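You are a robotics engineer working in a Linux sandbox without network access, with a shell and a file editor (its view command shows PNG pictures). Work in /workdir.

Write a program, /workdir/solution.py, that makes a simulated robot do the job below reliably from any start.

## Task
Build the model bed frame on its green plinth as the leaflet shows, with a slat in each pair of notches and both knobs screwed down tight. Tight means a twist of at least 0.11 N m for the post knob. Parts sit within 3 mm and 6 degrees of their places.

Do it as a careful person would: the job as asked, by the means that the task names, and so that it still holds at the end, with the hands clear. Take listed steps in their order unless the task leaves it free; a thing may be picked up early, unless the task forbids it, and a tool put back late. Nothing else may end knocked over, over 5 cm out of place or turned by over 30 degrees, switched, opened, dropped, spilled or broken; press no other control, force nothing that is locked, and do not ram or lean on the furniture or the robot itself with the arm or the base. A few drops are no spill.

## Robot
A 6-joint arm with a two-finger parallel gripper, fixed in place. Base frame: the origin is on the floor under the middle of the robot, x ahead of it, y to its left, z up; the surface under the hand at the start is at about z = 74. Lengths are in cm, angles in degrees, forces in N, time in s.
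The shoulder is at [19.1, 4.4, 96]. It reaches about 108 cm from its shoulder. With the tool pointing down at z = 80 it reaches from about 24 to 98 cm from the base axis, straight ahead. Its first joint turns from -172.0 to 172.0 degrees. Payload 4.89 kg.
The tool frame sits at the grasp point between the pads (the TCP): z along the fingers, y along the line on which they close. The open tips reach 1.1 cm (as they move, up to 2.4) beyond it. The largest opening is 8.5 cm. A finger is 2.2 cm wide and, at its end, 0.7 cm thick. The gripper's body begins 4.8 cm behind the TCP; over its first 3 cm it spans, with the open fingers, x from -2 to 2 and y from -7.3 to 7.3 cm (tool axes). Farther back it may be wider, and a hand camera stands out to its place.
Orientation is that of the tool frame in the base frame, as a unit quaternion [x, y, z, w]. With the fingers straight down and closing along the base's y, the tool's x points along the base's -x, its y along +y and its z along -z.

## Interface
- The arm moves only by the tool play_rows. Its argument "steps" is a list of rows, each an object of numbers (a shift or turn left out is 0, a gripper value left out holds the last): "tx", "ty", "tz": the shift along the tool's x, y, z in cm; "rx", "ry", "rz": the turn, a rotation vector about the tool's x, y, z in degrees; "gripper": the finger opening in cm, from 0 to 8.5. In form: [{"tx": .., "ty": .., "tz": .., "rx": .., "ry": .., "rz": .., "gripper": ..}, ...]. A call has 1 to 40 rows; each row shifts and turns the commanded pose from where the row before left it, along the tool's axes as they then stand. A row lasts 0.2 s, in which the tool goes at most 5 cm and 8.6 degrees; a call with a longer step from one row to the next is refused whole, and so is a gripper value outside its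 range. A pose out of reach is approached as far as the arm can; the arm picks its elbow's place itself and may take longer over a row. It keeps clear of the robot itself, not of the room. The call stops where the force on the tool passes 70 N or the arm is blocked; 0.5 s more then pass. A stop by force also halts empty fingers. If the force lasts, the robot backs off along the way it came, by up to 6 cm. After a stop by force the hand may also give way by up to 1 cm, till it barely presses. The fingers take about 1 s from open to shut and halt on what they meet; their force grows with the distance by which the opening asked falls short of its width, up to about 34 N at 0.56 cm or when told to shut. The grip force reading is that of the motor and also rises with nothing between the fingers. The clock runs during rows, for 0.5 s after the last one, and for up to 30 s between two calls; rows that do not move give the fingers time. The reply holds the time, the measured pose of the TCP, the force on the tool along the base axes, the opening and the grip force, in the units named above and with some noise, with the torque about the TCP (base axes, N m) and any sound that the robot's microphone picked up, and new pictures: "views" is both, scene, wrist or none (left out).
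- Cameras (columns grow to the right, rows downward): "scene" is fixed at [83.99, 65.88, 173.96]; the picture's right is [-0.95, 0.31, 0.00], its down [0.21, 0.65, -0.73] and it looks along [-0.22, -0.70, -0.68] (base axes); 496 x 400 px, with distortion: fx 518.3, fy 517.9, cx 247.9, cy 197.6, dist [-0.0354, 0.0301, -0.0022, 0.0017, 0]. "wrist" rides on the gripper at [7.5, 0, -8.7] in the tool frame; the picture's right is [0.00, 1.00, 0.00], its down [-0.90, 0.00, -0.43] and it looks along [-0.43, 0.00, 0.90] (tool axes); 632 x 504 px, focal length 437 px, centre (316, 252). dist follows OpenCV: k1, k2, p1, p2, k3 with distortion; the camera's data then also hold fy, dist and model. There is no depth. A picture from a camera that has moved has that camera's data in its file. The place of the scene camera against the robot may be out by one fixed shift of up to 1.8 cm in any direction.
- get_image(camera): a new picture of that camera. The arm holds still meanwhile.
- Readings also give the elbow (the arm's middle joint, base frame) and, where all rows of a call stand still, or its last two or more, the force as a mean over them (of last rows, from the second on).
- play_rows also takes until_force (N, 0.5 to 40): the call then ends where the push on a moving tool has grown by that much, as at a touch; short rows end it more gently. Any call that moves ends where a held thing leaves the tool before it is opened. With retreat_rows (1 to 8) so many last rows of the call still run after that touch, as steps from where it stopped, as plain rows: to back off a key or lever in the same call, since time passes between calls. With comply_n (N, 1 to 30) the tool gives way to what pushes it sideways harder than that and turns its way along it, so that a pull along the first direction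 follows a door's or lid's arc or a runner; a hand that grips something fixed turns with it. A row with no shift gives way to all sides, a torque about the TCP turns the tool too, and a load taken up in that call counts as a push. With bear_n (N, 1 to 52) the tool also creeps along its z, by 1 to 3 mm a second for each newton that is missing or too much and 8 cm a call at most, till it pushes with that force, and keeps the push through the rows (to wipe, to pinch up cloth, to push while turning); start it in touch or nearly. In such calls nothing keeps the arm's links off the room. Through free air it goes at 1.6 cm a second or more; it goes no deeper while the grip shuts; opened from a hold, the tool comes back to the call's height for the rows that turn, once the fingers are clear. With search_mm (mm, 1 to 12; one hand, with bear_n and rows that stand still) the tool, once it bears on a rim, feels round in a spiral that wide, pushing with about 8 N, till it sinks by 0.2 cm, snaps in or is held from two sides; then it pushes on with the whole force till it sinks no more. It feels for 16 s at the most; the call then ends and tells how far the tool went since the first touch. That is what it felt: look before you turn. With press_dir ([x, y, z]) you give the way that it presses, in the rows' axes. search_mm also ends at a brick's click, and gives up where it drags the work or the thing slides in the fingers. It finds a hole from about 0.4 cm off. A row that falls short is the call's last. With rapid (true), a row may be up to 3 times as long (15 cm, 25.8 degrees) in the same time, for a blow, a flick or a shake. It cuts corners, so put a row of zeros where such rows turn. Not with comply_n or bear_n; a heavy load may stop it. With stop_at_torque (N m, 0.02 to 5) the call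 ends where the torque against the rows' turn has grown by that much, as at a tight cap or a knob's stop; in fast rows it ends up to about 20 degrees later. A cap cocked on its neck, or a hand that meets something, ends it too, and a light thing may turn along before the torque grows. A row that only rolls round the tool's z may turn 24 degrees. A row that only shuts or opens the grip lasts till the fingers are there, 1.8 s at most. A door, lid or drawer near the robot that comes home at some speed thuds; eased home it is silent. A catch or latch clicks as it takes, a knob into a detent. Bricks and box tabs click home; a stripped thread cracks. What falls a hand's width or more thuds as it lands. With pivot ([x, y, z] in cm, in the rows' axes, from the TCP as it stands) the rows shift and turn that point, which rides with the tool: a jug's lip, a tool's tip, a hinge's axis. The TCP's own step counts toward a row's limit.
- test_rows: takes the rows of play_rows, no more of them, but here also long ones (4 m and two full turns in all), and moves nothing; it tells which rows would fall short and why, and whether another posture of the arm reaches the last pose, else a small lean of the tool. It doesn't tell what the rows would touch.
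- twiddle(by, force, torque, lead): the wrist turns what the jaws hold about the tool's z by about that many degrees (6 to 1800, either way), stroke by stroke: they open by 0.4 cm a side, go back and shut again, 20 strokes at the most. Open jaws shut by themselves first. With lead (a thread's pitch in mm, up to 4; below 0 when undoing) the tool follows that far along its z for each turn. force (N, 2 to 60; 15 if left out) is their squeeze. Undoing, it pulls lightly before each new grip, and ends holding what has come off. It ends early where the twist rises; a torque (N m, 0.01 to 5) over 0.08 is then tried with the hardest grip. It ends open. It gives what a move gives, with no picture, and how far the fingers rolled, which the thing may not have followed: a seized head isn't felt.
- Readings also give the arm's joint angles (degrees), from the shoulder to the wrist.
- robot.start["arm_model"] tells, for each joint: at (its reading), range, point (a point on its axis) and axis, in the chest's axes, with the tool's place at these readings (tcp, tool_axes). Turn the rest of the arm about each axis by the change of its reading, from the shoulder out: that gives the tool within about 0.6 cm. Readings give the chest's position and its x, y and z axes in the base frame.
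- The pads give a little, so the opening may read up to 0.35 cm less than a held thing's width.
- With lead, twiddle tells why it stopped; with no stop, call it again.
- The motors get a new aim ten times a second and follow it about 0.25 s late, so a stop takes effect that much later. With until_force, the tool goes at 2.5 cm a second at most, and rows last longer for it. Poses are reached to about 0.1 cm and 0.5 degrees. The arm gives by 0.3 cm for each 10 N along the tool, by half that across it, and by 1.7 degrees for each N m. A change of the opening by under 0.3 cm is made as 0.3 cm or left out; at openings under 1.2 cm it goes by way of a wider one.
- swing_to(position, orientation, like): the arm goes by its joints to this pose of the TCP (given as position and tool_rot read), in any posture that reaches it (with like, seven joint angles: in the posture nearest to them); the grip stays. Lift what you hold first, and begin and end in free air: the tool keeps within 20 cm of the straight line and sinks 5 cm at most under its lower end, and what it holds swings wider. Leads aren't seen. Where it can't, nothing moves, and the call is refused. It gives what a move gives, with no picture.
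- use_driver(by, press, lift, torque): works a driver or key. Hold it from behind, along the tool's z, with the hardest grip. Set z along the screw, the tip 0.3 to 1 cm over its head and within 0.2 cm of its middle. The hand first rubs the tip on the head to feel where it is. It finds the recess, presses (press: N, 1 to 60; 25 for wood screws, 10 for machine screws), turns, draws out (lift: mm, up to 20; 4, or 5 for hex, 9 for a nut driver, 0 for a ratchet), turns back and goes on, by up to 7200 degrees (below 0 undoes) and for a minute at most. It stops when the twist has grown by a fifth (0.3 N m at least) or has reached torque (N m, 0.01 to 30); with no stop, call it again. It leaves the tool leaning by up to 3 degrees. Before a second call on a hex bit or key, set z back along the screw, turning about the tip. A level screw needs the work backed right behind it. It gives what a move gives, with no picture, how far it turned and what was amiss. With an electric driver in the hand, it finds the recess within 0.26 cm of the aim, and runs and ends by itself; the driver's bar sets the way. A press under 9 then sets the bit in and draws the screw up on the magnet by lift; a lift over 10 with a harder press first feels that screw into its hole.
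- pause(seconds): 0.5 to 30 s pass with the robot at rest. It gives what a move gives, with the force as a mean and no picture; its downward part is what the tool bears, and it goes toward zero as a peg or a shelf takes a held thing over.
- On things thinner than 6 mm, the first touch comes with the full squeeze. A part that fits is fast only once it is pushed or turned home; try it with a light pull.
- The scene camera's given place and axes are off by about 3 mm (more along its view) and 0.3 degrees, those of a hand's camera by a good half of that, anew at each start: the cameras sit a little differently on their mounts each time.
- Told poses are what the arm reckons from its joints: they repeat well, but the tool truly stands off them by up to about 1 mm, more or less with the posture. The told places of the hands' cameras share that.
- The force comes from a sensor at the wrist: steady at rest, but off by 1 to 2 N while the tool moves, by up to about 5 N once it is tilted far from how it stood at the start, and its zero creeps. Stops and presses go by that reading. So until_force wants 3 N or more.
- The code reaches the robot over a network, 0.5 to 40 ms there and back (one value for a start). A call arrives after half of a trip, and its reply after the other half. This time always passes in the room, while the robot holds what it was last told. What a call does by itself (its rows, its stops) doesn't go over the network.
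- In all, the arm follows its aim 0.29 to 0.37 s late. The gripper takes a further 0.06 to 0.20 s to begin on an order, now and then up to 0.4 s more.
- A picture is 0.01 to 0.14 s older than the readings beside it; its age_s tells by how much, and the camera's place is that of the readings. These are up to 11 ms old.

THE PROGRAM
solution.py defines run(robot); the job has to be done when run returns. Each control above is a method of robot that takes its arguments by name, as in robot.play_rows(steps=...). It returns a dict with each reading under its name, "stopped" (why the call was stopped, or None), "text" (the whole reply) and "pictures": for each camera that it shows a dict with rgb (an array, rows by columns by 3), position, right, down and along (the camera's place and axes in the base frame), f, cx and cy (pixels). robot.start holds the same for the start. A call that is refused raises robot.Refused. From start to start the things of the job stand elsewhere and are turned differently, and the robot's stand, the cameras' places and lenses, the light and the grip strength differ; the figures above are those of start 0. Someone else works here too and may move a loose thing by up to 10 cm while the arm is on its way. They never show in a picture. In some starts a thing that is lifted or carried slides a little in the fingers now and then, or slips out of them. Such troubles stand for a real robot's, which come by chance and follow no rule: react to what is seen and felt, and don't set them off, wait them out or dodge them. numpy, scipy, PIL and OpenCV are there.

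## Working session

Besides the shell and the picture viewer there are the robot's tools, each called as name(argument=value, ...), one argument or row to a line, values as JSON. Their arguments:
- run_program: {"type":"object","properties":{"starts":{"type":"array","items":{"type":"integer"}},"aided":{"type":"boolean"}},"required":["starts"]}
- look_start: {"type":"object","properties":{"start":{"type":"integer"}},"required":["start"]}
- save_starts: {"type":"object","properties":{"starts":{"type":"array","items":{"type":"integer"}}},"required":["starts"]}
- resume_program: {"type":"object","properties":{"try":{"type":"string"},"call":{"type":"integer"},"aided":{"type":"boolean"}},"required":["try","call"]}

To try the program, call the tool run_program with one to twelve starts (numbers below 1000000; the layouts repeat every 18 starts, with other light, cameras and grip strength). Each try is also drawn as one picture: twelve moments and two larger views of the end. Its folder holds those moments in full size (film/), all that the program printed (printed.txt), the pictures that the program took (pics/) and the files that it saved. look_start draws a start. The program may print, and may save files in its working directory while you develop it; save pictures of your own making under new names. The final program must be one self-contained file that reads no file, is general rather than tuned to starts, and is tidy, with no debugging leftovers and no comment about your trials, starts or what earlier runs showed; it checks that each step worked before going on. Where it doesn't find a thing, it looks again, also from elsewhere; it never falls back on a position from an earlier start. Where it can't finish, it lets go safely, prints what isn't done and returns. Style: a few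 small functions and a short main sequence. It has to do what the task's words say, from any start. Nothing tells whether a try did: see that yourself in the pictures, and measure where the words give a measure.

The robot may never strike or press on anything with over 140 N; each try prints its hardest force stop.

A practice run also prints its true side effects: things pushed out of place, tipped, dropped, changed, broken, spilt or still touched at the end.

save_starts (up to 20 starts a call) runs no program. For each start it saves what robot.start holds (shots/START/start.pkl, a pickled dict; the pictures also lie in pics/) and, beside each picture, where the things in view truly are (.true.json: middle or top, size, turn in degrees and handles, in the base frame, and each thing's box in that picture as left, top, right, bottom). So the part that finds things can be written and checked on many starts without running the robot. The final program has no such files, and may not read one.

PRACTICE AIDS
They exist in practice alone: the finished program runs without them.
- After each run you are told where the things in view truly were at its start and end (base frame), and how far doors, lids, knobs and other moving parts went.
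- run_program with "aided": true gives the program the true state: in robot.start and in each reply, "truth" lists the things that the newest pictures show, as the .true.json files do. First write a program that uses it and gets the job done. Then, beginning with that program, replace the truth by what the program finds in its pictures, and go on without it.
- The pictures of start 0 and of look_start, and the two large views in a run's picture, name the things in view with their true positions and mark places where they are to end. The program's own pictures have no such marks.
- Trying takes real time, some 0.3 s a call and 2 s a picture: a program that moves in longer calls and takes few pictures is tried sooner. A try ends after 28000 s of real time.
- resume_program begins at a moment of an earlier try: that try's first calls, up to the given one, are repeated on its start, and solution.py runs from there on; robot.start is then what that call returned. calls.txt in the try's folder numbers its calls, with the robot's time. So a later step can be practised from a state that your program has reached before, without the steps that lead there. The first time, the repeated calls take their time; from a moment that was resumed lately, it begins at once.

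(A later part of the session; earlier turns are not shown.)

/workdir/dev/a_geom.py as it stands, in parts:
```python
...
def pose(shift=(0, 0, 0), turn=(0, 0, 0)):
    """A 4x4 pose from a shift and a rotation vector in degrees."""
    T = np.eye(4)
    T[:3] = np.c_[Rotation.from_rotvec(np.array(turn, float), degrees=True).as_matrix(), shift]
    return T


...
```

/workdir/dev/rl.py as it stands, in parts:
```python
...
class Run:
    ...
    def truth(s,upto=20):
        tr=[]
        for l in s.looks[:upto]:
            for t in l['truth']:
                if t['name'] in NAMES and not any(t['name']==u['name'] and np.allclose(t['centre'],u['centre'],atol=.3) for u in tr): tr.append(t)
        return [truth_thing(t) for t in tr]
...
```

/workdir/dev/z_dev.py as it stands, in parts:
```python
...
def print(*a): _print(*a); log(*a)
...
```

```bash
cd /workdir && cat dev/d_edges.py dev/e_find.py
```

```text
# ------------------------------------------------------------------ fixing things by their edges

ROUNDING = 0.09
# How far a thing may be from where it is thought to be: along and about its x, y and z.
SPOTTED, ROUGHLY, ASKEW = (2.2, 1, 0, 0, 0, 4), (0.8, 0.8, 0, 0, 0, 4), (0.8, 0.8, 1, 8, 8, 4)
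AS_GRIPPED, SLID = (0.3, 0.1, 0, 0, 0, 0.5), (1.5, 0.15, 1.5, 0, 8, 1)
AT_REST, NUDGED = (0.15, 0.15, 0.15, 0.2, 0.2, 0.5), (0.5, 0.5, 0.15, 0.2, 0.2, 1.5)
SEATED = (0.12, 0.12, 0, 0, 0, 0.5)
Edges = namedtuple("Edges", "points slopes weights contrast")


class View:
    """A picture of the hand camera, with the hand's pose as it was taken."""

    def __init__(self, picture, arm):
        self.arm, self.hand = arm, hand_boxes(arm.width)[4:] + [[-0.15], [0.15]]
        self.rgb = cv2.GaussianBlur(picture["rgb"].astype(np.float32), (0, 0), 0.7)
        self.f, self.centre = picture["f"], np.array([picture["cx"], picture["cy"]]) - 0.5
        self.tool = frame(picture["position"], picture["right"], picture["along"]) @ inv(MOUNT)
        self.tool[:3, 3] = arm.tool[:3, 3]

    @property
    def camera(self):
        return self.tool @ self.arm.mount

    @cached_property
    def shades(self):
        return shades_of(self)

    def project(self, points):
        seen = apply(inv(self.camera), points)
        return self.centre + self.f * seen[..., :2] / seen[..., 2:].clip(0.5)

    def sees(self, points, things):
        """Whether each point lies in the picture, hidden by neither a thing nor the fingers."""
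        pixels, eye = self.project(points), self.camera[:3, 3]
        clear = ((pixels > 4) & (pixels < np.array(self.rgb.shape[1::-1]) - 5)).all(1)
        for boxes, where in [(self.hand, self.tool)] + [(thing.boxes, thing.pose) for thing in things]:
            clear[clear] = ~hidden(boxes, apply(inv(where), eye), apply(inv(where), points[clear]))
        return clear

    def contrast(self, pixels, tangents, reach):
        """The change of colour along a line across each edge point, in steps of half a pixel."""
        lines = pixels[:, None] + np.arange(-reach - 0.5, reach + 0.6, 0.5)[:, None] * across(tangents)[:, None]
        colours = np.zeros(lines.shape[:2] + (3,))
        for offset in (-1.5, 0, 1.5) if len(pixels) else ():
            spots = (lines + offset * tangents[:, None]).astype(np.float32)
            colours += cv2.remap(self.rgb, spots, None, cv2.INTER_CUBIC, borderMode=cv2.BORDER_REPLICATE) / 3
        return norm(colours[:, 2:] - colours[:, :-2], axis=2)

    def edges(self, group, things, reach):
        """The group's visible edge points, with their shift across the edge in pixels for each cm they move.
        A rounded edge shows where the line of sight grazes it; edges within the outline count for less."""
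        edges = np.vstack([EDGES[thing.name] @ thing.pose[:3, :3].T + np.outer(X, thing.position) for thing in group])
        points, along, out = edges[self.sees(edges[:, 0], things)].transpose(1, 0, 2)
        side = unit(np.cross(along, points - self.camera[:3, 3]))
        grazing = (side * out).sum(1)[:, None]
        outline = abs(grazing) > 0.707
        points = points + ROUNDING * (np.where(outline, np.sign(grazing) * side, out) - 1.414 * out)
        pixels = self.project(points)
        tangents, *slopes = (100 * (self.project(points + 0.01 * way) - pixels) + 1e-9 for way in (along, X, Y, Z))
        weights = np.where(outline, 1, (0.6 - abs(grazing)).clip(0))[:, 0] * norm(tangents, axis=1).clip(0, 20) / 20
        slopes = (np.array(slopes) * across(unit(tangents))).sum(2).T
        return Edges(points, slopes, weights, self.contrast(pixels, unit(tangents), reach))


def across(tangents):
    return tangents[:, ::-1] * (1, -1)


def joined(found):
    return Edges(*map(np.concatenate, zip(*found)))


def levers(where, edges):
    """Pixel shifts of edge points for each cm and degree that they move in the given frame."""
    slopes = edges.slopes @ where[:3, :3]
    return np.hstack([slopes, np.radians(np.cross(apply(inv(where), edges.points), slopes))])


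def nearest_edges(contrast):
    """How many pixels off its line's middle each point's edge lies, and how distinct it is."""
    offsets = (np.arange(contrast.shape[1]) - contrast.shape[1] // 2)[1:-1] / 2
    before, here, after = contrast[:, :-2], contrast[:, 1:-1], contrast[:, 2:]
    peaks = here * (here > before) * (here >= after)
    best = np.arange(len(here)), (peaks * np.exp(-(offsets / offsets[-1]) ** 2)).argmax(1)
    fine = 0.25 * (before - after)[best] / (before - 2 * here + after)[best].clip(max=-1e-6)
    return offsets[best[1]] + fine.clip(-0.25, 0.25), np.interp(peaks[best], (3, 15), (0, 1))


def solve(J, edges, spread, moved, tolerance):
    """The small move that best lays the points on their nearest edges, held back by its expected spread;
    and the share of the points that it lays there."""
    offsets, distinct = nearest_edges(edges.contrast)
    step, stiffness = np.zeros(J.shape[1]), 4 / np.square(spread)
    for _ in range(8):
        weights = edges.weights * distinct / (1 + ((J @ step - offsets) / tolerance) ** 2)
        step = np.linalg.solve(J.T @ (J * weights[:, None]) + np.diag(stiffness),
                               J.T @ (weights * offsets) - stiffness * moved)
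    return step, np.average((abs(J @ step - offsets) < 1.2) * (distinct > 0.1), weights=edges.weights)


def search(J, edges, spread, moved):
    """The move within the spread that lays most edge points on edges of the picture."""
    some, dice = np.arange(len(J))[::len(J) // 600 + 1], np.random.default_rng(0)
    strength = edges.weights[:, None] * edges.contrast / (edges.contrast + 10)
    best, last = np.zeros(6), strength.shape[1] - 1
    for share in (1, 0.3, 1, 0.1, 1, 0.3, 0.1):
        tries = best + share * spread * dice.uniform(-1, 1, (1000, 6)) * (dice.random((1000, 6)) < 0.5)
        tries = np.vstack([best, tries.clip(-spread - moved, spread - moved)])
        columns = np.rint(2 * tries @ J[some].T + last / 2).astype(int).clip(0, last)
        best = tries[(strength[some, columns].sum(1) - norm((moved + tries) / spread, axis=1)).argmax()]
    return best


def fit(group, views, things, spread):
    """Moves the group as one body, in its first member's levelled frame, till its edges match the views.
    Returns the share of its visible edges that lie on edges of the pictures."""
    spread, moved, share = np.maximum(spread, 1e-4), np.zeros(6), 0
    for reach in ([60, 30] if spread[:3].max() > 0.15 else []) + [4, 3, 2]:
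        edges, anchor = joined(view.edges(group, things, reach) for view in views), levelled(group[0].pose)
        if edges.weights.sum() < 5:
            return 0
        if reach > 4:
            step = search(levers(anchor, edges), edges, spread, moved)
        else:
            step, share = solve(levers(anchor, edges), edges, spread, moved, reach / 4)
        moved += step
        set_poses(group, [anchor @ pose(step[:3], step[3:]) @ inv(anchor) @ thing.pose for thing in group])
    return share


def fit_either(group, views, things, near, far, doubt=0.1):
    """Fits the group near its pose, or farther off where that matches better by more than the doubt."""
    before, results = [thing.pose for thing in group], []
    for spread, handicap in ((near, 0), (far, doubt)):
        share = fit(group, views, things, spread)
        results.append((share - handicap, share, [thing.pose for thing in group]))
        set_poses(group, before)
    _, share, poses = max(results, key=lambda result: result[0])
    set_poses(group, poses)
    return share


def calibrate(arm, plinth, views):
    """Finds how the camera sits on its mount from views all round the plinth."""
    arm.mount = MOUNT
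    spread, moved = np.array([0.1, 0.1, 0.13, 0.015, 0.015, 0.015, 1, 1, 1e-4, 1e-4, 1e-4, 1]), np.zeros(12)
    for reach in (8, 6, 4, 3, 2):
        found = [view.edges([plinth], [plinth], reach) for view in views]
        J = np.vstack([np.hstack([-levers(view.camera, edges), levers(plinth.pose, edges)])
                       for view, edges in zip(views, found)])
        step, share = solve(J, joined(found), spread, moved, reach / 3)
        moved += step
        arm.mount = arm.mount @ pose(step[:3], step[3:6])
        plinth.pose = plinth.pose @ pose(step[6:9], step[9:])
    return share


# ------------------------------------------------------------------ finding things by their colours

# Red over green, green over blue and brightness as logarithms against the table's, and how much they vary.
SHADES = {
    "table": ((0, 0, -0.1), (0.035, 0.05, 0.3)), "green": ((-0.29, 0.02, -0.75), (0.07, 0.07, 0.3)),
    "walnut": ((0.31, 0.27, -1.1), (0.08, 0.13, 0.5)), "pine": ((0.12, 0.25, -0.25), (0.04, 0.08, 0.3)),
    "steel": ((-0.05, -0.1, 0), (0.035, 0.05, 0.3)), "brass": ((0.27, 1.1, -0.6), (0.1, 0.45, 0.4)),
    "dark": ((0.05, 0.1, -1.7), (0.1, 0.25, 0.4)), "blue": ((-0.22, -0.28, -0.3), (0.07, 0.08, 0.4)),
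}
COLOURS = {"plinth": "green", "leaflet": "green walnut pine dark", "headboard": "walnut", "footboard": "walnut",
           "rail": "walnut", "beam": "steel", "slat": "pine", "knob": "brass"}
DRAWINGS = np.array([box(around(x, 3.6), 10, around(z, 2.2)) for x, z in product((-13.5, 0, 13.5), (4.3, 11.7, 19.3))])
CELL, CORNER, CELLS, MARGIN = 0.5, np.array([-10, -120, TABLE + 0.5]), 300, 56


def shades_of(view):
    """How likely each pixel is to show each shade. The table's tint is taken from the pixel's surroundings,
    and broad brownish patches count as shadows."""
    red, green, blue = np.log(view.rgb + 4).transpose(2, 0, 1)
    tint = np.dstack([red - green, green - blue, green])
    pale = (norm(tint[..., :2] - (0.04, 0.13), axis=2) < 0.2) & (green > np.percentile(green, 90) - 0.6)
    tint -= np.median(tint[pale], 0) if pale.any() else 0
    brighter_than_floor = tint @ (0, 0.8, 1) > -0.38
    plain = np.float32(norm(tint / (0.09, 0.16, 0.8), axis=2) < 1)[..., None]
    tint -= cv2.blur(tint * plain, (71, 71)) / (cv2.blur(plain, (71, 71))[..., None] + 0.05)
    shadow = cv2.morphologyEx(cv2.blur(tint[..., 1], (5, 5)), cv2.MORPH_OPEN, np.ones((41, 41)))[..., None]
    tint -= shadow.clip(0) * (shadow < 0.9) * (0.35, 1, -0.8)
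    odds = {name: (1 + (((tint - usual) / spread) ** 2).sum(2) / 6) ** -4 for name, (usual, spread) in SHADES.items()}
    total = sum(odds.values())
    odds["table"] *= brighter_than_floor
    return {name: np.float32(odd / total) for name, odd in odds.items()}


def uncovered(view, things):
    """The pixels that show neither the hand nor one of the things."""
    free = np.ones(view.rgb.shape[:2], np.float32)
    for boxes, where in [(view.hand, view.tool)] + [(thing.boxes, thing.pose) for thing in things]:
        for low, high in boxes:
            corners = apply(where, np.array(list(product(*zip(low - 0.15, high + 0.15)))))
            cv2.fillConvexPoly(free, cv2.convexHull(np.int32(view.project(corners))), 0)
    return free


def evidence(views, colours, known, levels):
    """For each cell of a grid over the table, 1 cm a level: how much the views show the colours there."""
    total = np.zeros((len(levels), CELLS, CELLS, 2), np.float32)
    for view in views:
        free = uncovered(view, known)
        picture = np.dstack([sum(view.shades[name] for name in colours.split()) * free, free])
        lens = np.c_[view.f * X, view.f * Y, [*view.centre, 1]] @ inv(view.camera)[:3]
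        for layer, level in zip(total, levels):
            grid = np.vstack([np.c_[CELL * X, CELL * Y, CORNER + level * Z], Z])
            layer += cv2.warpPerspective(picture, lens @ grid, (CELLS, CELLS), flags=cv2.WARP_INVERSE_MAP)
    return total[..., 0] / (total[..., 1] + 0.2)


def table_edges(views, known):
    """The rectangle round the table top, as rows (n, d) for which n . p + d is how far p lies beyond an edge."""
    pale = np.uint8(evidence(views, "table", known, [-0.5])[0] > 0.6)
    patches = cv2.findContours(cv2.morphologyEx(pale, cv2.MORPH_OPEN, np.ones((5, 5))), cv2.RETR_EXTERNAL,
                               cv2.CHAIN_APPROX_SIMPLE)[0]
    patches = [patch for patch in patches if cv2.contourArea(patch) > 600]
    if not patches:
        raise Trouble("the table isn't in sight")
    corners = CORNER + CELL * cv2.approxPolyDP(cv2.convexHull(np.vstack(patches)), 2, True)[:, 0] @ [X, Y]
    longest = max(corners - np.roll(corners, 1, axis=0), key=norm)
    normals = np.array([heading(bearing(longest) + turn) for turn in (0, 90, 180, 270)])
    return np.c_[normals, -(corners @ normals.T).max(0)]


def beyond(edges, points):
    return points @ edges[:, :3].T + edges[:, 3]


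@lru_cache
def template(name, roll):
    """Points within a thing, which count for it if they show its colours, and points round it, which count against."""
    boxes, rest = {"leaflet": DRAWINGS, "rail": BOXES["rail"][:1]}.get(name, BOXES[name]), resting(name, roll)
    corners = apply(rest, skin(boxes, 50))
    points = np.random.default_rng(0).uniform(corners.min(0) - (1.3, 1.3, 0), corners.max(0) + (1.3, 1.3, 0), (20000, 3))
    points[:, 2] = np.floor(points[:, 2].clip(0)) + 0.5
    if name == "leaflet":
        points[:, 1] = sheet(points[:, 2])
    gap = gaps(boxes, apply(inv(rest), points))
    inner, outer = points[gap < -0.05][:120], points[(gap > 0.6) & (gap < 1.3)][:120]
    return np.vstack([inner, outer]), np.r_[np.full(len(inner), 1 / len(inner)), np.full(len(outer), -1 / len(outer))]


def candidates(name, views, known, height=0, roll=0):
    """The few poses at that height and roll where the colours fit the thing best, with their scores.
    What lies higher than the table lies on the first known thing, the plinth, which doesn't hide it."""
    points, weights = template(name, roll)
    levels, level_of = np.unique(points[:, 2] - 0.5 + height, return_inverse=True)
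    grid = CORNER + CELL * np.indices((CELLS, CELLS)).T @ [X, Y]
    volume = evidence(views, COLOURS[name], known[bool(height):], levels)
    volume = np.pad(volume * (beyond(table_edges(views, []), grid) < -1).all(2), [(0, 0)] + 2 * [(MARGIN, MARGIN)])
    yaws = np.arange(0, {"knob": 1, "plinth": 180, "beam": 180, "slat": 180}.get(name, 360), 4)
    scores = np.zeros((len(yaws), CELLS, CELLS), np.float32)
    for score, yaw in zip(scores, yaws):
        cells = np.rint(apply(pose(turn=yaw * Z), points) / CELL).astype(int) + MARGIN
        for (i, j, _), level, weight in zip(cells, level_of, np.float32(weights)):
            score += weight * volume[level, j:j + CELLS, i:i + CELLS]
    if name in KINDS:
        centre, radius = (known[0].position, 19) if height else (BASE, REACH)
        scores *= norm((grid - centre)[..., :2], axis=2) < radius
    for _ in range(4):
        k, j, i = np.unravel_index(scores.argmax(), scores.shape)
        yield scores[k, j, i], pose(grid[j, i] + (height - 0.5) * Z, yaws[k] * Z) @ resting(name, roll)
        scores[np.cos(np.radians(yaws - yaws[k])) > 0.9, max(j - 4, 0):j + 5, max(i - 4, 0):i + 5] = 0


def find(name, views, known):
    """The thing of that name which the views show best besides the known ones, or None.
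    A part may stand on the table, have fallen over there or have been left on the bed."""
    best, merit, sure = None, 0, False
    for height, roll in [(0, 0), *product([0], ROLLS.get(name, ())), *product((1.8, 6.2) if name in KINDS else (), [0])]:
        for score, where in candidates(name, views, known, height, roll) if not sure else ():
            thing = Thing(name, where)
            if score > max(0.15, merit - 1):
                share = 1 if name == "leaflet" else fit([thing], views, known + [thing], ASKEW if height else SPOTTED)
                if LOG: print('      ',name,height,roll,'%.2f %.2f'%(score,share),thing.position.round(1))
                if share > 0.55 and score + share > max(merit, 1):
                    best, merit, sure = thing, score + share, share > 0.85 and score > 0.45
    return best


LOG = 0
```

```bash
cd /workdir && cat dev/f_plan.py dev/g_hand.py
```

```text
# ------------------------------------------------------------------ planning

# Where a part is gripped: its middle and width across the jaws, the height of the finger tips, the best
# and the widest offset toward the camera's end; then what carries it, and how deep it is let down there.
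Kind = namedtuple("Kind", "middle width tips offset span carrier depth")
KINDS = {
    "headboard": Kind(0, 0.8, 9.0, 3, 5, "plinth", 0.8),
    "footboard": Kind(0, 0.8, 3.9, 3, 5, "plinth", 0.8),
    "rail": Kind(0.45, 1.7, 0.4, 0, 9, "board", 4.2),
    "beam": Kind(0, 1.2, 0.3, 4.5, 7.5, "board", 4.2),
    "slat": Kind(0, 1.6, 0.2, 1, 6.5, "rail", 1.8),
    "knob": Kind(0, 2.5, 0.9, 0, 0, "headboard", 0.5),
}
THREAD, TIGHT = 0.6, 0.17
STEPS = [("headboard", pose((-12.5, 0, 1), -90 * Z)), ("footboard", pose((12.5, 0, 1), 90 * Z)),
         ("rail", pose((0, -8, 4))), ("rail", pose((0, 8, 4), 180 * Z)), ("beam", pose((0, 0, 3.6))),
         *[("slat", pose((x, 0, 5.2), 90 * Z)) for x in NOTCHES],
         *[("knob", pose((-12.5, 8 * side, 13.5 + THREAD))) for side in SIDES]]
Plan = namedtuple("Plan", "pick grasp goal")


@lru_cache
def grasps(name):
    """Ways to hold a part: the cost, and the tool's pose in the part's frame before and after the jaws shut.
    The two differ where the hand leans across a tall part, which the pads then turn in line with them."""
    kind, found = KINDS[name], []
    offsets = [x for x in kind.offset + 1.5 * np.arange(-8, 8) if abs(x) <= kind.span]
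    yaws, leans = (range(0, 360, 30), [0]) if name == "knob" else ((0, 180), (0, -7, 7, -14, 14))
    for yaw, offset, tilt, lean in product(yaws, offsets, range(-42, 43, 6), leans):
        height = kind.tips + np.radians(1.1 * abs(tilt) + (kind.width / 2 + 0.8) * abs(lean))
        tips = pose((0, kind.middle, height))
        hand = pointing_down(0 * Z, yaw) @ pose(offset * X, tilt * Y) @ pose(-2.4 * Z)
        cost = abs(tilt) / 8 + abs(offset - kind.offset) / 2 + abs(lean) / 1.5
        pick = tips @ pose(turn=lean * X) @ hand
        found.append((cost, pick, pick if name == "slat" else tips @ hand))
    return found


def stances(name, seat):
    """The poses in which a part may be let go on its seat, each with its cost.
    A slat may lean with one edge in the notches, to keep the hand off the headboard."""
    yaws = {"knob": range(0, 360, 30), "slat": (0, 180), "beam": (0, 180)}.get(name, [0])
    found = [(0, seat)]
    for side, lean in product(SIDES, (12, 15, 18, 21) if name == "slat" else ()):
        found.append((lean / 2, seat @ pose((0, 0.72 * side, 0.2), -lean * side * X) @ pose(-0.8 * side * Y)))
    return [(cost, stance @ pose(turn=yaw * Z)) for (cost, stance), yaw in product(found, yaws)]


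def strain(bench, part, T, opening):
    """What it costs to have the tool here at work on the part; infinite where it can't be."""
    others, hand = bench.besides(part), hand_skin(opening)
    if not (reachable(T) and reachable(raised(T, 2))) or apply(T, hand)[:, 2].min() < TABLE:
        return np.inf
    gap = room_for(T, opening, others)
    if gap < 0.15 or room_for(raised(T, 4), opening, others) < 0.15 or overhang(T, hand, bench.walls).any():
        return np.inf
    return max(0, 1 - gap) + max(0, abs(roll_of(T)) - 130) / 80 + max(0, stretch(T) - ARM + 2.5)


def plan(bench, part, goals):
    """The cheapest way to take the part where it is and bring it to one of its goals, or None."""
    width, best, limit = KINDS[part.name].width, None, np.inf
    for cost, pick, grasp in sorted(grasps(part.name), key=lambda way: way[0]):
        if cost < limit:
            cost += strain(bench, part, part.pose @ pick, width + 1.2)
        for extra, goal in goals:
            if cost + extra < limit:
                total = cost + extra + strain(bench, part, goal @ grasp, width + 0.5)
                if total < limit:
                    best, limit = Plan(pick, grasp, goal), total
    return best


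def free_spots(bench, part):
    """Poses on the table, well within reach, where the part would have room all round; each with its cost."""
    spots = []
    for radius, azimuth, turn in product(range(55, 86, 6), range(-90, 30, 5), (0, 90, 180, 270)):
        spot = pose(radius * heading(azimuth) + TABLE * Z, (azimuth + turn) * Z)
        points = apply(spot, skin(part.boxes, 2))
        if beyond(bench.table, points).max() < -5 and (gap := clearance(points, bench.besides(part), 7)) > 2.5:
            spots.append((7 - gap + norm(spot[:3, 3] - part.position) / 15, spot))
    return sorted(spots, key=lambda spot: spot[0])[:24]


# ------------------------------------------------------------------ the work bench

class Bench:
    """The arm, and what it knows of the things round it. The plinth comes first in the bed."""

    def __init__(self, robot):
        self.arm, self.bed, self.loose, self.fixed = Arm(robot), [], [], []
        self.held, self.grip = None, np.eye(4)
        self.table = self.walls = np.zeros((0, 4))

    @property
    def things(self):
        return self.bed + self.loose + self.fixed

    def besides(self, part):
        return [thing for thing in self.things if thing is not part]

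    def hold(self, part):
        self.held, self.grip = part, inv(self.arm.tool) @ part.pose

    def carry(self, way, **options):
        """Moves the arm and the part that it holds; returns whether they touched something."""
        stopped, part = self.arm.follow(way, **options), self.held
        if part:
            part.pose = self.arm.tool @ self.grip
            if self.arm.width < KINDS[part.name].width - 0.5 or "left the tool" in (stopped or ""):
                self.held = None
                self.loose.remove(part)
                raise Trouble(f"the {part.name} slipped out")
        if stopped and not options:
            raise Trouble(f"the arm was stopped: {stopped}")
        return bool(stopped)

    def move(self, *goals, step=2.5, **options):
        return self.carry(through([self.arm.tool, *goals], step), **options)

    def load(self):
        return apply(self.grip, skin(self.held.boxes)) if self.held else np.zeros((1, 3))

    def can_bring(self, goal):
        """Whether the part can be brought to the goal the way it is held, if only just."""
        T, opening = goal @ inv(self.grip), round(self.arm.width + 0.4, 1)
        return (stretch(T) < ARM and abs(roll_of(T)) < 174 and room_for(T, opening, self.besides(self.held)) > -0.2
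                and (overhang(T, hand_skin(opening), self.walls) < 1).all())

    def within_bounds(self, T):
        """The pose, shifted off the walls and into reach."""
        points = np.vstack([hand_skin(round(self.arm.width, 1)), self.load()])
        return drawn_in(pose(-overhang(T, points, self.walls) @ self.walls[:, :3]) @ T)

    def lift_for(self, T):
        """By how much a pose has to be raised for the hand and its load to pass over everything."""
        others, opening, load = self.besides(self.held), round(self.arm.width, 1), self.load()
        for lift in range(45):
            above = self.within_bounds(raised(T, lift))
            if clearance(apply(above, load), others, room_for(above, opening, others)) > (1.2 if self.held else 2):
                return lift
        raise Trouble("there is no clear way")

    def travel(self, goal):
        """Goes to the goal over what is in the way; a load is carried no higher than it takes."""
        level = (min if self.held else max)(self.arm.tool[2, 3], goal[2, 3])
        start, end = (raised(T, level - T[2, 3]) for T in (self.arm.tool, goal))
        line = [start] + between(start, end, 2.5)
        lifts, count = np.array([self.lift_for(T) for T in line]), np.arange(len(line))
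        lifts = (lifts - 1.5 * (abs(count - count[:, None]) - 2).clip(0)).max(1)
        way = [self.within_bounds(raised(T, lift)) for T, lift in zip(line, lifts)]
        self.move(way[0], *way, way[-1], goal, step=3)

    def look_from(self, T):
        self.travel(self.within_bounds(raised(T, self.lift_for(T))))
        return self.arm.look()

    def seat(self, name, place):
        """Where a part belongs, as the things that carry its two ends really stand."""
        ends = []
        for end in SIDES:
            point = apply(place, end * X * BOXES[name][:, 1, 0].max())
            carrier = min((thing for thing in self.bed if KINDS[name].carrier in thing.name),
                          key=lambda thing: norm(thing.place[:3, 3] - point))
            ends.append(apply(carrier.pose @ inv(carrier.place), point))
        return pose(np.mean(ends, 0), bearing(ends[1] - ends[0]) * Z)

    def watch_bed(self, views):
        if fit_either(self.bed, views, self.things, AT_REST, NUDGED) < 0.45:
            raise Trouble("the bed isn't where it was")


# ------------------------------------------------------------------ looking round

def overlook(bench, target, ahead, height=42):
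    """A picture from high up with the target near its middle."""
    return bench.look_from(pointing_down(target - 10 * heading(ahead) + height * Z, ahead))


def find_plinth(bench):
    """Looks round from high up for the plinth's green, then at it. A bed that has been moved follows it."""
    high, views = np.r_[bench.arm.tool[:2, 3], TABLE + 42], []
    for turns in ((0, -60, 60), (120, 170, -120)):
        views += [bench.look_from(pointing_down(high, bearing(high) + turn)) for turn in turns]
        for turn in (-20, 20):
            score, green = next(candidates("plinth", views, []))
            views += [overlook(bench, green[:3, 3], bearing(green[:3, 3]) + turn)] if score > 0.25 else []
        if plinth := find("plinth", views, []):
            bench.bed = bench.bed or [plinth]
            was = inv(bench.bed[0].pose)
            change = max((plinth.pose @ pose(turn=yaw * Z) @ was for yaw in (0, 180)), key=np.trace)
            return set_poses(bench.bed, [change @ thing.pose for thing in bench.bed])
    raise Trouble("the plinth isn't in sight")


def bed_is_there(bench):
    views = [overlook(bench, plinth.position, bearing(plinth.position), 30) for plinth in bench.bed[:1]]
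    return bool(views) and fit(bench.bed, views, bench.bed, ROUGHLY) > 0.6


def map_table(bench, turn):
    """Looks round from over the plinth, for the camera's mount, the leaflet, the table's edges and the walls."""
    arm, plinth = bench.arm, bench.bed[0]
    ahead = bearing(plinth.position) + turn
    views = [bench.look_from(pointing_down(plinth.position + 42 * Z, ahead + yaw) @ pose(turn=-18 * Y))
             for yaw in (-80, 0, 80)]
    close = [bench.look_from(pointing_down(plinth.position + height * Z, ahead + yaw))
             for yaw, height in ((125, 24), (35, 20), (-55, 24), (-145, 20))]
    fit(bench.bed, close, bench.bed, ROUGHLY)
    if len(bench.bed) == 1 and calibrate(arm, plinth, close) < 0.75:
        raise Trouble("the plinth isn't where it was")
    bench.watch_bed(close)
    if not (leaflet := find("leaflet", views + close, bench.bed)):
        raise Trouble("the leaflet isn't in sight")
    bench.fixed, bench.table = [leaflet], table_edges(views + close, [leaflet])
    bench.walls = bench.table[beyond(bench.table, BASE) < 0] - (0, 0, 0, 1)
    return views + close


def sweep(bench, turn):
    """Pictures all along the table, taken from its front."""
    front, plinth = max(bench.table, key=lambda edge: beyond(edge[None], BASE)[0]), bench.bed[0]
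    middle = plinth.position - front[:3] * (beyond(front[None], plinth.position) + 22)
    return [overlook(bench, middle + along * np.cross(front[:3], Z), bearing(-front) + turn, 38)
            for along in (-36, -14, 14, 36)]


def find_parts(bench, views):
    """Makes the list of loose parts anew; returns whether all are there."""
    bench.loose = [part for part in bench.loose
                   if part.position[2] > TABLE + 0.5 and fit([part], views, bench.things, ASKEW) > 0.65]
    for name, count in Counter(name for name, _ in STEPS).items():
        for _ in range(count - sum(thing.name == name for thing in bench.things)):
            if part := find(name, views, bench.things):
                bench.loose.append(part)
    return len(bench.bed + bench.loose) > len(STEPS)


def survey(bench, turn):
    """Finds everything afresh; where a part is missing, it looks again from other sides."""
    high = np.r_[bench.arm.tool[:2, 3], TABLE + 42]
    bench.travel(bench.within_bounds(pointing_down(high, bearing(high))))
    bench.arm.grip(8.5)
    if not bed_is_there(bench):
        find_plinth(bench)
    views = map_table(bench, turn)
    for more in (0, 50, -50):
        views += sweep(bench, turn + more)
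        if find_parts(bench, views):
            return


# ------------------------------------------------------------------ handling

def take(bench, part, goals):
    """Looks at the part from close by, grips it for the way to one of its goals and lifts it a little."""
    arm, width = bench.arm, KINDS[part.name].width
    arm.grip(width + 1.2)
    view = bench.look_from(raised(part.pose @ plan(bench, part, goals).pick, 11))
    if fit([part], [view], bench.things, ROUGHLY) < 0.5 or not (way := plan(bench, part, goals)):
        raise Trouble(f"the {part.name} isn't where it was")
    pick = part.pose @ way.pick
    bench.travel(raised(pick, 4))
    if fit([part], [arm.look()], bench.things, SEATED) < 0.4:
        raise Trouble(f"the {part.name} has been moved")
    if bench.move(pick, step=0.5, until_force=5):
        raise Trouble(f"the fingers met something at the {part.name}")
    slack = (inv(pick) @ arm.tool)[:3, 3] * (1, 0, 1)
    arm.grip(0)
    if abs(arm.width - width + 0.1) > 0.35:
        raise Trouble(f"the {part.name} isn't in the fingers")
    part.pose = arm.tool @ inv(way.grasp @ pose(slack))
    bench.hold(part)
    bench.move(raised(arm.tool, 1.5), step=1)
    return way


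def line_up(bench, place, stance, attempt):
    """Carries the part over its seat and lines it up by sight; returns the height that it has to reach."""
    arm, part = bench.arm, bench.held
    kind, aside = KINDS[part.name], bench.bed[0].pose[:3, :3] @ ((0.8, 0, 0), (1.2, 0.6, 0.6), (0.5, -0.6, 1))[attempt]
    bench.travel(pose(aside + (kind.depth + 1.5) * Z) @ bench.seat(part.name, place) @ stance @ inv(bench.grip))
    view = arm.look()
    if fit_either([part], [view], bench.things, AS_GRIPPED, SLID, 0.03 if attempt else 0.12) < 0.4:
        raise Trouble(f"the {part.name} has shifted in the fingers")
    bench.hold(part)
    bench.watch_bed([view])
    goal = bench.seat(part.name, place) @ stance
    if not bench.can_bring(goal):
        raise Trouble(f"the {part.name} can't be put in as it is held")
    gate = raised(goal, kind.depth + 0.5) @ inv(bench.grip)
    bench.move(gate, step=1)
    arm.settle(gate)
    return goal[2, 3]


def let_down(bench, height, first_grip):
    """Lowers the part till it bears, and on a rim feels round for the opening; returns whether it went in.
    The part may hang as it was first gripped or as it was last seen."""
    arm = bench.arm
    low, high = sorted(arm.tool[2, 3] + height - (arm.tool @ grip)[2, 3] for grip in (first_grip, bench.grip))
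    bench.move(raised(arm.tool, low - 0.4 - arm.tool[2, 3]), step=0.2, until_force=7)
    for radius in (0.12, 0.22):
        if arm.tool[2, 3] > high + 0.25:
            circle = [pose(radius * heading(a)) @ arm.tool for a in range(0, 361, 45)] + [arm.tool] * 3
            bench.carry(circle, bear_n=5, press_dir=list(-arm.tool[2, :3]))
    return arm.tool[2, 3] < high + 0.25


def let_go(bench):
    """Opens the fingers a little and draws them off upward."""
    arm = bench.arm
    arm.grip(min(arm.width + 0.6, 8.5))
    bench.held = None
    bench.move(drawn_in(raised(arm.tool, 2)), drawn_in(raised(arm.tool, 7)), step=2)


def set_down(bench, spot):
    part = bench.held
    bench.travel(raised(spot, 1.5) @ inv(bench.grip))
    bench.move(raised(spot, -1) @ inv(bench.grip), step=0.15, until_force=3)
    let_go(bench)
    part.pose = pose([*part.position[:2], TABLE], bearing(part.pose[:3, 0]) * Z)


def choose(bench, name, goals):
    """The nearest loose part of that name which can go straight to a goal; else one is first brought nearer."""
    parts = sorted((part for part in bench.loose if part.name == name), key=lambda part: norm(part.position))
    for part in parts:
        if plan(bench, part, goals):
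            return part
    for part in parts:
        if plan(bench, part, spots := free_spots(bench, part)):
            way = take(bench, part, spots)
            set_down(bench, way.goal)
            if plan(bench, part, goals):
                return part
    raise Trouble(f"no {name} is in sight that can be put in")


def put_in(bench, name, place):
    """Takes a part of that name and leaves it on its seat."""
    seat = bench.seat(name, place)
    part = choose(bench, name, stances(name, seat))
    stance, grip = inv(seat) @ take(bench, part, stances(name, seat)).goal, bench.grip
    if not any(let_down(bench, line_up(bench, place, stance, attempt), grip) for attempt in range(3)):
        raise Trouble(f"the {name} doesn't go in")
    let_go(bench)
    return part


def tighten(bench, knob, place):
    """Turns the knob down its thread till the twist holds at the set torque."""
    arm, ahead = bench.arm, bearing(knob.position)
    arm.grip(3.6)
    view = bench.look_from(pointing_down(knob.position + 12 * Z, ahead))
    bench.watch_bed([view])
    seat = knob.pose = bench.seat("knob", place)
    if fit([knob], [view], bench.things, ROUGHLY) < 0.45 or not sits(knob, seat):
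        raise Trouble("the knob isn't on its stud")
    above = pointing_down(seat[:3, 3] + 6.3 * Z, ahead)
    bench.move(above)
    arm.settle(above)
    if bench.move(raised(arm.tool, -3), step=0.4, until_force=5):
        raise Trouble("the fingers met something at the knob")
    for _ in range(6):
        stopped = arm.read(arm.robot.twiddle(by=1200, force=15, torque=TIGHT, lead=1))
        if "torque asked for" in (stopped or "") and arm.reply["fingers rolled"] < 15:
            return let_go(bench)
    raise Trouble("the knob doesn't get tight")


def sits(part, seat):
    """Whether the part is over its seat, with no corner higher than it should be."""
    tops = [apply(where, skin(part.boxes, 30))[:, 2] for where in (part.pose, seat)]
    return norm((part.pose - seat)[:2, 3]) < 0.5 and (tops[0] - tops[1]).max() < 0.3


def confirm(bench, part, place):
    """Checks from two sides that the part sits in its place, and notes how each part of the bed stands."""
    part.pose = bench.seat(part.name, place)
    views = [bench.look_from(pointing_down(part.position + 13 * Z, bearing(side * part.pose[:3, 1]))) for side in SIDES]
    bench.watch_bed(views)
    for thing in bench.bed:
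        fit([thing], views, bench.things, SEATED)
    seat = part.pose = bench.seat(part.name, place)
    if fit_either([part], views, bench.things, SEATED, ASKEW) < 0.45 or not sits(part, seat):
        raise Trouble(f"the {part.name} doesn't sit in its place")


def free_hand(bench):
    """Sets down what the hand holds, and lifts the hand clear."""
    part = bench.held
    for _, spot in free_spots(bench, part) if part else ():
        if bench.can_bring(spot):
            return set_down(bench, spot)
    if part:
        bench.move(raised(bench.arm.tool, TABLE - 1 - part.position[2]), step=0.3, until_force=3)
    let_go(bench)
```

```bash
cd /workdir && cat dev/h_main.py dev/z_dev.py dev/mk.sh dev/sum.sh dev/ed.py dev/rl.py
```

```text
# ------------------------------------------------------------------ the job

def build(bench):
    """Does the leaflet's steps that are still to do. The head is the plinth's end nearer to the robot."""
    plinth = bench.bed[0]
    if len(bench.bed) == 1 and plinth.pose[:3, 0] @ (plinth.position - BASE) < 0:
        plinth.pose = plinth.pose @ pose(turn=180 * Z)
    for name, place in STEPS[len(bench.bed) - 1:]:
        there = [part for part in bench.loose if part.name == name and sits(part, bench.seat(name, place))]
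        part = there[0] if there else put_in(bench, name, place)
        if name == "knob":
            tighten(bench, part, place)
            place = raised(place, -THREAD)
        confirm(bench, part, place)
        part.place = place
        bench.loose.remove(part)
        bench.bed.append(part)


def run(robot):
    bench = Bench(robot)
    for turn in 3 * (0, 20, -20, 10):
        try:
            free_hand(bench)
            survey(bench, turn)
            build(bench)
            break
        except (Trouble, robot.Refused) as trouble:
            print(f"Trouble: {trouble}.")
    with suppress(Trouble, robot.Refused):
        free_hand(bench)
    left = [name for name, _ in STEPS[len(bench.bed[1:]):]]
    print(f"Not done: {', '.join(left)}." if left else "The bed is built.")

import time, pickle, sys
np.set_printoptions(precision=2, suppress=True, linewidth=200)
NAMES={'model plinth':'plinth','model headboard':'headboard','model footboard':'footboard','side rail':'rail','center beam':'beam','bed slat':'slat','post knob':'knob','bed frame leaflet':'leaflet'}
DEV=dict(truth=[],n=0,bench=None,looks=[],fits=[])
def log(*a,level=1):
    line=' '.join(str(x) for x in ('%6.1f'%DEV['bench'].arm.reply['time'] if DEV['bench'] else '',*a))
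    open('log.txt','a').write(('  ' if level==1 else '# ')+line+'\n')
def diff(A,B):
    D=inv(A)@B; return '%s %s'%(D[:3,3],np.round(turn_of(D),1))
def against_truth(part):
    c=[t for t in DEV['truth'] if NAMES.get(t['name'])==part.name]
    if not c: return ''
    mid=apply(part.pose,part.hull.mean(0)[:,0]); t=min(c,key=lambda t:norm(t['centre']-mid))
    y=t['yaw']+{'headboard':-90,'footboard':-90,'slat':90}.get(part.name,0)
    return 'truth %s yaw %.1f tilt %s'%((t['centre']-mid)@part.pose[:3,:3],(y-bearing(part.pose[:3,0])+90)%180-90,t['tilt'])
class Spy:
    def __init__(s,robot): s.r=robot; s.start=robot.start; s.Refused=robot.Refused; DEV['truth']=robot.start.get('truth',[])
    def __getattr__(s,k):
        def call(**kw):
            o=getattr(s.r,k)(**kw)
            if k=='get_image': DEV['truth']=o.get('truth',[]); DEV['pic']={a:b for a,b in list(o['pictures'].values())[0].items() if a!='rgb'}
            if k=='twiddle': log('   twiddle',o['fingers rolled'],o['stopped'],o['position'],o['wrist_force'])
            if k=='play_rows' and o['stopped'] and 'as much as was asked' not in o['stopped']: log('   STOP',o['position'],o['stopped'][:90])
            return o
        return call
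def wrap(where,name,after=None,before=None):
    f=where[name] if isinstance(where,dict) else getattr(where,name)
    def g(*a,**k):
        c=before(*a,**k) if before else None
        r=f(*a,**k)
        if after: after(r,c,*a,**k)
        return r
    if isinstance(where,dict): where[name]=g
    else: setattr(where,name,g)
G=globals()
def state(things): return [(t.name,t.pose,t.place) for t in things]
def _init(r,c,b,robot): DEV['bench']=b
wrap(Bench,'__init__',_init)
def _look(v,c,arm):
    v.n=len(DEV['looks']); DEV['looks'].append(dict(pic=DEV['pic'],tool=arm.tool,width=arm.width,mount=arm.mount,truth=DEV['truth'],time=arm.reply['time'],why=[sys._getframe(k).f_code.co_name for k in (2,3,4)]))
wrap(Arm,'look',_look)
def _fit0(group,views,things,spread): return group[0].pose,state(things),[sys._getframe(k).f_code.co_name for k in (2,3,4,5)]
def _fit(q,c,group,views,things,spread):
    kind=[k for k in ('SPOTTED','ROUGHLY','ASKEW','AS_GRIPPED','SLID','AT_REST','NUDGED','SEATED') if G[k] is spread][0]
    DEV['fits'].append(dict(q=q,kind=kind,why=c[2],views=[v.n for v in views],things=c[1],group=[things.index(t) for t in group],after=group[0].pose,mount=DEV['bench'].arm.mount))
    if c[2][0] not in ('find','confirm'):
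        log('   fit',[w for w in c[2] if w not in('watch_bed','fit_either')][0],group[0].name,kind,'v%d q%.2f'%(views[-1].n,q),diff(c[0],group[0].pose),against_truth(group[0]) if len(group)==1 and len(views)<3 else '',level=2)
wrap(G,'fit',_fit,_fit0)
wrap(G,'find',lambda r,c,name,views,*a: log('   find',name,'NONE' if r is None else '%s %.0f'%(r.position,bearing(r.pose[:3,0])),level=1 if r is None else 2))
wrap(G,'calibrate',lambda r,c,arm,*a: log('calibrate %.2f'%r,diff(MOUNT,arm.mount)))
wrap(G,'survey',lambda r,c,b,turn: log('survey',len(b.bed),len(b.loose),(-b.table[:,3]).round(1)))
wrap(G,'put_in',None,lambda b,name,place: log(name))
wrap(G,'set_down',None,lambda b,spot: log('   SET DOWN',spot[:3,3]))
wrap(G,'let_down',lambda r,c,b,h,g: log('   down %.2f'%(b.held.position[2]-h),'' if r else 'NOT IN',level=2 if r else 1))
wrap(Bench,'carry',lambda r,c,b,way,**k: 'bear_n' in k and log('   WIGGLE %.2f'%(b.held.position[2]-c)),lambda b,way,**k: b.held and b.held.position[2])
_print=print
def print(*a): _print(*a); log(*a)
_run=run
def run(robot):
    t0=time.time()
    try: _run(Spy(robot))
    finally:
        log('real %.0f s cpu %.0f'%(time.time()-t0,time.process_time())); pickle.dump((DEV['looks'],DEV['fits']),open('state.pkl','wb'))
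cd /workdir; cat dev/[a-h]_*.py "$@" > solution.py; python -m py_compile solution.py && wc -l solution.py
cd /workdir
for d in runs/$1_*; do echo "== ${d#runs/}"; grep -v '^#' $d/log.txt | grep -v "twiddle\|calibrate\|survey 1 13" | awk '{ if (NF==2 && $2 ~ /^(headboard|footboard|rail|beam|slat|knob)$/) {n++; last=$2"#"n; next} $1=int($1); if(last!=""){printf "[%s] ", last; last=""} print }' | cut -c1-130 | head -${2:-30}; done
def sub(p,old,new):
    p='/workdir/dev/'+p; s=open(p).read(); assert s.count(old)==1,(p,old,s.count(old)); open(p,'w').write(s.replace(old,new))
def cut(p,a,b):
    s=open('/workdir/dev/'+p).read(); i=s.index(a); return s[i:s.index(b,i)] if b else s[i:]
import sys; sys.path.insert(0,'/workdir/dev')
from util import *
import cv2
class Run:
    def __init__(s,name):
        s.dir=glob.glob('/workdir/runs/'+name)[0]
        s.looks,s.fits=pickle.load(open(s.dir+'/state.pkl','rb'))
        s.files=sorted(glob.glob(s.dir+'/pics/*_wrist.png'))[1:]
        s.arm=FakeArm(); s.arm.mount=s.looks[-1]['mount']; s.cache={}
    def view(s,i):
        if i not in s.cache:
            l=s.looks[i]; s.arm.tool,s.arm.width=l['tool'],l['width']
            s.cache[i]=View(dict(l['pic'],rgb=cv2.imread(s.files[i])[...,::-1]),s.arm)
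        return s.cache[i]
    def views(s,why,upto=999): return [s.view(i) for i,l in enumerate(s.looks[:upto]) if set(why.split())&set(l['why'])]
    def truth(s,upto=20):
        tr=[]
        for l in s.looks[:upto]:
            for t in l['truth']:
                if t['name'] in NAMES and not any(t['name']==u['name'] and np.allclose(t['centre'],u['centre'],atol=.3) for u in tr): tr.append(t)
        return [truth_thing(t) for t in tr]
    def things(s,k):
        out=[]
        for n,p,pl in s.fits[k]['things']:
            t=Thing(n,p); t.place=pl; out.append(t)
        return out
def over(view,group,things,scale=2,crop=None):
    im=cv2.resize((255*(view.rgb[...,::-1].clip(0,255)/255)**.7).astype(np.uint8),None,fx=scale,fy=scale,interpolation=cv2.INTER_CUBIC)
    e=view.edges(group,things,2); P=(view.project(e.points)+.5)*scale-.5
    for u,w in zip(P,e.weights):
        if w>.05: cv2.circle(im,(int(round(u[0])),int(round(u[1]))),1,(0,255,0) if w>.6 else (255,128,0),-1)
    if crop:
        c=((view.project(apply(group[0].pose,group[0].hull.mean(0)[:,0]))*scale).astype(int)); im=cv2.copyMakeBorder(im,crop,crop,crop,crop,0)[max(c[1],0):max(c[1],0)+2*crop,max(c[0],0):max(c[0],0)+2*crop]
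    return im
def montage(ims,n,out='/workdir/tmp/m.png'):
    ims=list(ims)
    while len(ims)%n: ims.append(ims[0]*0)
    cv2.imwrite(out,np.vstack([np.hstack(ims[i:i+n]) for i in range(0,len(ims),n)]))
def bench_of(r,k,table=None):
    b=Bench.__new__(Bench); th=r.things(k)
    b.arm=r.arm; b.held=None; b.grip=np.eye(4)
    b.bed=[th[0]]+[t for t in th[1:] if not np.allclose(t.place,np.eye(4))]
    b.fixed=[t for t in th if t.name=='leaflet']; b.loose=[t for t in th if t not in b.bed+b.fixed]
    m=r.arm.mount; V=r.views('map_table',20)[:7]
    b.table=table_edges(V,b.fixed); b.walls=b.table[beyond(b.table,BASE)<0]-(0,0,0,1)
    return b
def why(b,part,T,opening):
    others,hand=b.besides(part),hand_skin(opening)
    return 'str %.1f roll %.0f z %.2f gap %s up %.2f over %s'%(stretch(raised(T,2)),roll_of(T),apply(T,hand)[:,2].min()-74,{o.name:round(float(g),2) for o in others if (g:=room_for(T,opening,[o]))<.6},room_for(raised(T,4),opening,others),overhang(T,hand,b.walls))
```

```bash
cd /workdir && cat dev/util.py | head -50; cat tmp/j4.py; cat > tmp/k1.py <<'E'
from rl import *
import collections
S=collections.defaultdict(list)
for d in sorted(glob.glob('/workdir/runs/023_*')):
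    r=Run(d.split('/')[-1])
    # shares of the find fits that are at a true place
    tr=r.truth(14)
    for k,f in enumerate(r.fits):
        if f['why'][0]=='find' and max(f['views'])<24:
            n=f['things'][f['group'][0]][0]
            for t in tr:
                if t.name==n and norm(t.position-f['after'][:3,3])<.5 and (n in('knob','slat','beam','plinth') or t.pose[:3,0]@f['after'][:3,0]>0): S[n].append(round(f['q'],2))
for n,v in S.items(): print(n,len(v),np.percentile(v,[0,5,25,50,75,100]))
E
./py tmp/k1.py; for s in 023_start81 023_start75 023_start77 022_start56 022_start59; do echo == $s; grep -v '^#' runs/$s/log.txt | grep -v twiddle | head -24; done
```

```text
import sys,pickle,glob,time,types
import numpy as np
np.set_printoptions(precision=3,suppress=True,linewidth=180)
def lib(*names):
    src=''.join(open(f).read() for f in sorted(glob.glob('/workdir/dev/[a-h]_*.py')))
    m=types.ModuleType('lib'); exec(compile(src,'lib','exec'),m.__dict__); return m
L=lib(); globals().update({k:v for k,v in L.__dict__.items() if not k.startswith('__')})
NAMES={'model plinth':'plinth','model headboard':'headboard','model footboard':'footboard','side rail':'rail','center beam':'beam','bed slat':'slat','post knob':'knob','bed frame leaflet':'leaflet'}
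def truth_thing(t):
    k=NAMES[t['name']]; y=t['yaw']+{'headboard':-90,'footboard':-90,'slat':90}.get(k,0)
    return Thing(k,pose([*t['centre'][:2],74],y*Z)@pose([0,-{'headboard':.7,'footboard':.7,'rail':.45}.get(k,0),0]))
class FakeArm:
    def __init__(s): s.mount=MOUNT
def load(i):
    V=pickle.load(open(f'/workdir/data/survey{i}.pkl','rb')); arm=FakeArm(); views=[]
    for v in V:
        arm.tool,arm.width=v['tool'],v['width']; views.append(View(v['pic'],arm))
    tr=[]
    for v in V:
        for t in v['truth']:
            if not any(t['name']==u['name'] and t['centre']==u['centre'] for u in tr): tr.append(t)
    return arm,views,[truth_thing(t) for t in tr]
def overlay(view,things,scale=1,blockers=None):
    im=cv2.resize(view.rgb[...,::-1].clip(0,255).astype(np.uint8),None,fx=scale,fy=scale,interpolation=cv2.INTER_CUBIC)
    for t in things:
        P=apply(t.pose,EDGES[t.name][:,0]); P=P[view.sees(P,blockers or things)]
        for u in (view.project(P)+.5)*scale-.5: im[int(round(u[1])),int(round(u[0]))]=(0,255,0)
    return im
from rl import *
import util
L=util.L; L.LOG=1
for run,name,which in (('023_start81','rail',(1,)),('022_start56','rail',(1,)),('023_start75','knob',(2,4,5))):
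    r=Run(run); idx=[i for i,l in enumerate(r.looks) if 'map_table' in l['why']][::7]
    for w in which:
        V=[r.view(i) for i in range(idx[w],idx[w]+11)]
        k=[k for k,f in enumerate(r.fits) if f['views'][0]==idx[w] and f['things'][f['group'][0]][0]==name]
        if not k: k=[k for k,f in enumerate(r.fits) if f['views'][0]>=idx[w]]
        th=r.things(k[0]); b=[th[0]]+[t for t in th[1:] if not np.allclose(t.place,np.eye(4)) or t.name=='leaflet']
        print(run,w,[(t['centre'],t['tilt']) for t in r.looks[idx[w]+2]['truth'] if name in t['name']])
        for n in range(2 if name=='rail' else 1):
            t0=time.time(); p=find(name,V,b); 
            if p: b.append(p); print('  ->',p.middle,p.pose[:3,2],'%.1fs'%(time.time()-t0))
            if p and p.fallen: break
plinth 12 [0.74  0.746 0.765 0.865 0.93  0.94 ]
headboard 12 [0.78  0.83  0.87  0.89  0.893 0.93 ]
footboard 12 [0.89  0.896 0.91  0.92  0.942 0.98 ]
rail 31 [0.9   0.915 0.96  0.97  0.98  0.99 ]
beam 13 [0.82  0.832 0.89  0.91  0.93  0.99 ]
slat 144 [0.75  0.86  0.907 0.95  0.98  1.   ]
knob 36 [0.79  0.798 0.823 0.86  0.87  0.9  ]
== 023_start81
    66.6 calibrate 1.00 [-0.07  0.   -0.07] [0. 0. 0.]
    92.3 survey 1 13 [ 32.  117.7  88.1 -46.2]
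    92.3 headboard
   173.6 footboard
   219.0 rail
   233.8    STOP [85.69, -16.73, 82.28] stopped in row 4: the held thing left the tool; the commanded pose is now the measured one
   235.6 Trouble: the rail slipped out.
   312.4 survey 3 11 [ 88.8 -45.3  31.6 117.1]
   312.4 rail
   346.0 Trouble: the fingers met something at the rail.
   423.4 survey 3 11 [ 31.5 118.7  88.  -46.6]
   423.4 rail
   456.5 Trouble: the fingers met something at the rail.
   533.3 survey 3 11 [ 88.  -45.9  32.  117.3]
   533.3 rail
   568.6 Trouble: the fingers met something at the rail.
   645.7 survey 3 11 [ 31.8 118.1  87.7 -46.5]
   645.7 rail
   677.9 Trouble: the fingers met something at the rail.
   754.2 survey 3 11 [ 88.8 -45.   31.4 116.8]
   754.2 rail
   788.3 Trouble: the fingers met something at the rail.
   866.1 survey 3 11 [ 88.4 -45.7  31.3 116.7]
   866.1 rail
== 023_start75
    68.0 calibrate 1.00 [ 0.01 -0.12 -0.24] [0. 0. 0.]
    93.6 survey 1 13 [ 37.1 117.7  82.7 -46.3]
    93.6 headboard
   159.9 footboard
   193.9    WIGGLE -0.68
   209.5 rail
   218.7 Trouble: the rail has been moved.
   293.6 survey 3 11 [ 82.7 -46.   36.8 117.4]
   293.6 rail
   358.4 rail
   415.1 beam
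   458.3 slat
   521.2 slat
   563.8 slat
   606.9 slat
   659.8 slat
   713.0 slat
   748.9    WIGGLE -0.03
   764.6 knob
   996.1 knob
  1017.0    STOP [87.71, -21.42, 81.4] stopped in row 5: the held thing left the tool; the commanded pose is now the measured one
  1019.0 Trouble: the knob slipped out.
  1101.2    find knob NONE
  1122.7 survey 13 1 [ 36.4 117.7  82.7 -46.3]
== 023_start77
    65.6 calibrate 1.00 [ 0.18 -0.11 -0.1 ] [0. 0. 0.]
    92.1 survey 1 13 [ 46.7 128.   73.5 -56.2]
    92.1 headboard
   147.4    WIGGLE -0.71
   163.0 footboard
   208.2 rail
   259.4 rail
   305.3 beam
   364.7 slat
   418.6 slat
   470.1 slat
   499.9    WIGGLE -0.04
   502.9    WIGGLE -0.00
   502.9    down 0.27 NOT IN
   514.2    WIGGLE -0.12
   517.3    WIGGLE -0.07
   532.6 slat
   546.6 Trouble: the slat isn't in the fingers.
   625.0 survey 9 5 [ 73.9 -56.   46.5 127.8]
   625.0 slat
   663.4    WIGGLE -0.06
   679.0 slat
   726.9 slat
   745.0    STOP [64.9, -83.23, 77.46] stopped in row 1: the held thing left the tool; the commanded pose is now the measured one
== 022_start56
    69.2 calibrate 1.00 [-0.02 -0.11  0.4 ] [-0.  0.  0.]
    96.0 survey 1 13 [ 41.4 127.6  78.1 -56.6]
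    96.0 headboard
   178.4 footboard
   229.9 rail
   288.0 rail
   303.9    STOP [87.03, -30.67, 85.94] stopped in row 5: the held thing left the tool; the commanded pose is now the measured one
   305.5 Trouble: the rail slipped out.
   381.1    find rail NONE
   414.0    find rail NONE
   447.5    find rail NONE
   447.5 survey 4 9 [ 77.8 -56.5  42.3 127.5]
   447.5 rail
   447.5 Trouble: no rail is in sight that can be put in.
   541.6    find rail NONE
   573.9    find rail NONE
   608.6    find rail NONE
   608.6 survey 4 9 [ 41.  127.6  78.1 -56.2]
   608.6 rail
   608.6 Trouble: no rail is in sight that can be put in.
   704.5    find rail NONE
   736.8    find rail NONE
   769.9    find rail NONE
   769.9 survey 4 9 [ 78.5 -56.2  41.7 127.6]
== 022_start59
    68.9 calibrate 1.00 [-0.09  0.12 -0.09] [-0. -0. -0.]
    95.6 survey 1 13 [ 47.1 127.7  72.8 -56.3]
    95.6 headboard
   162.1 footboard
   192.3    WIGGLE -0.70
   208.3 rail
   259.1 rail
   308.2 beam
   354.8    WIGGLE -0.03
   370.5 slat
   426.0 slat
   478.2 slat
   521.9 slat
   563.1 slat
   612.4 slat
   626.9 Trouble: the slat isn't in the fingers.
   710.1    find slat NONE
   733.3    find slat NONE
   755.5    find slat NONE
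   755.5 survey 11 2 [ 73.2 -55.9  46.3 127.6]
   755.5 slat
   755.5 Trouble: no slat is in sight that can be put in.
   840.2 survey 11 3 [ 47.1 128.3  73.2 -56.3]
   840.2 slat
```

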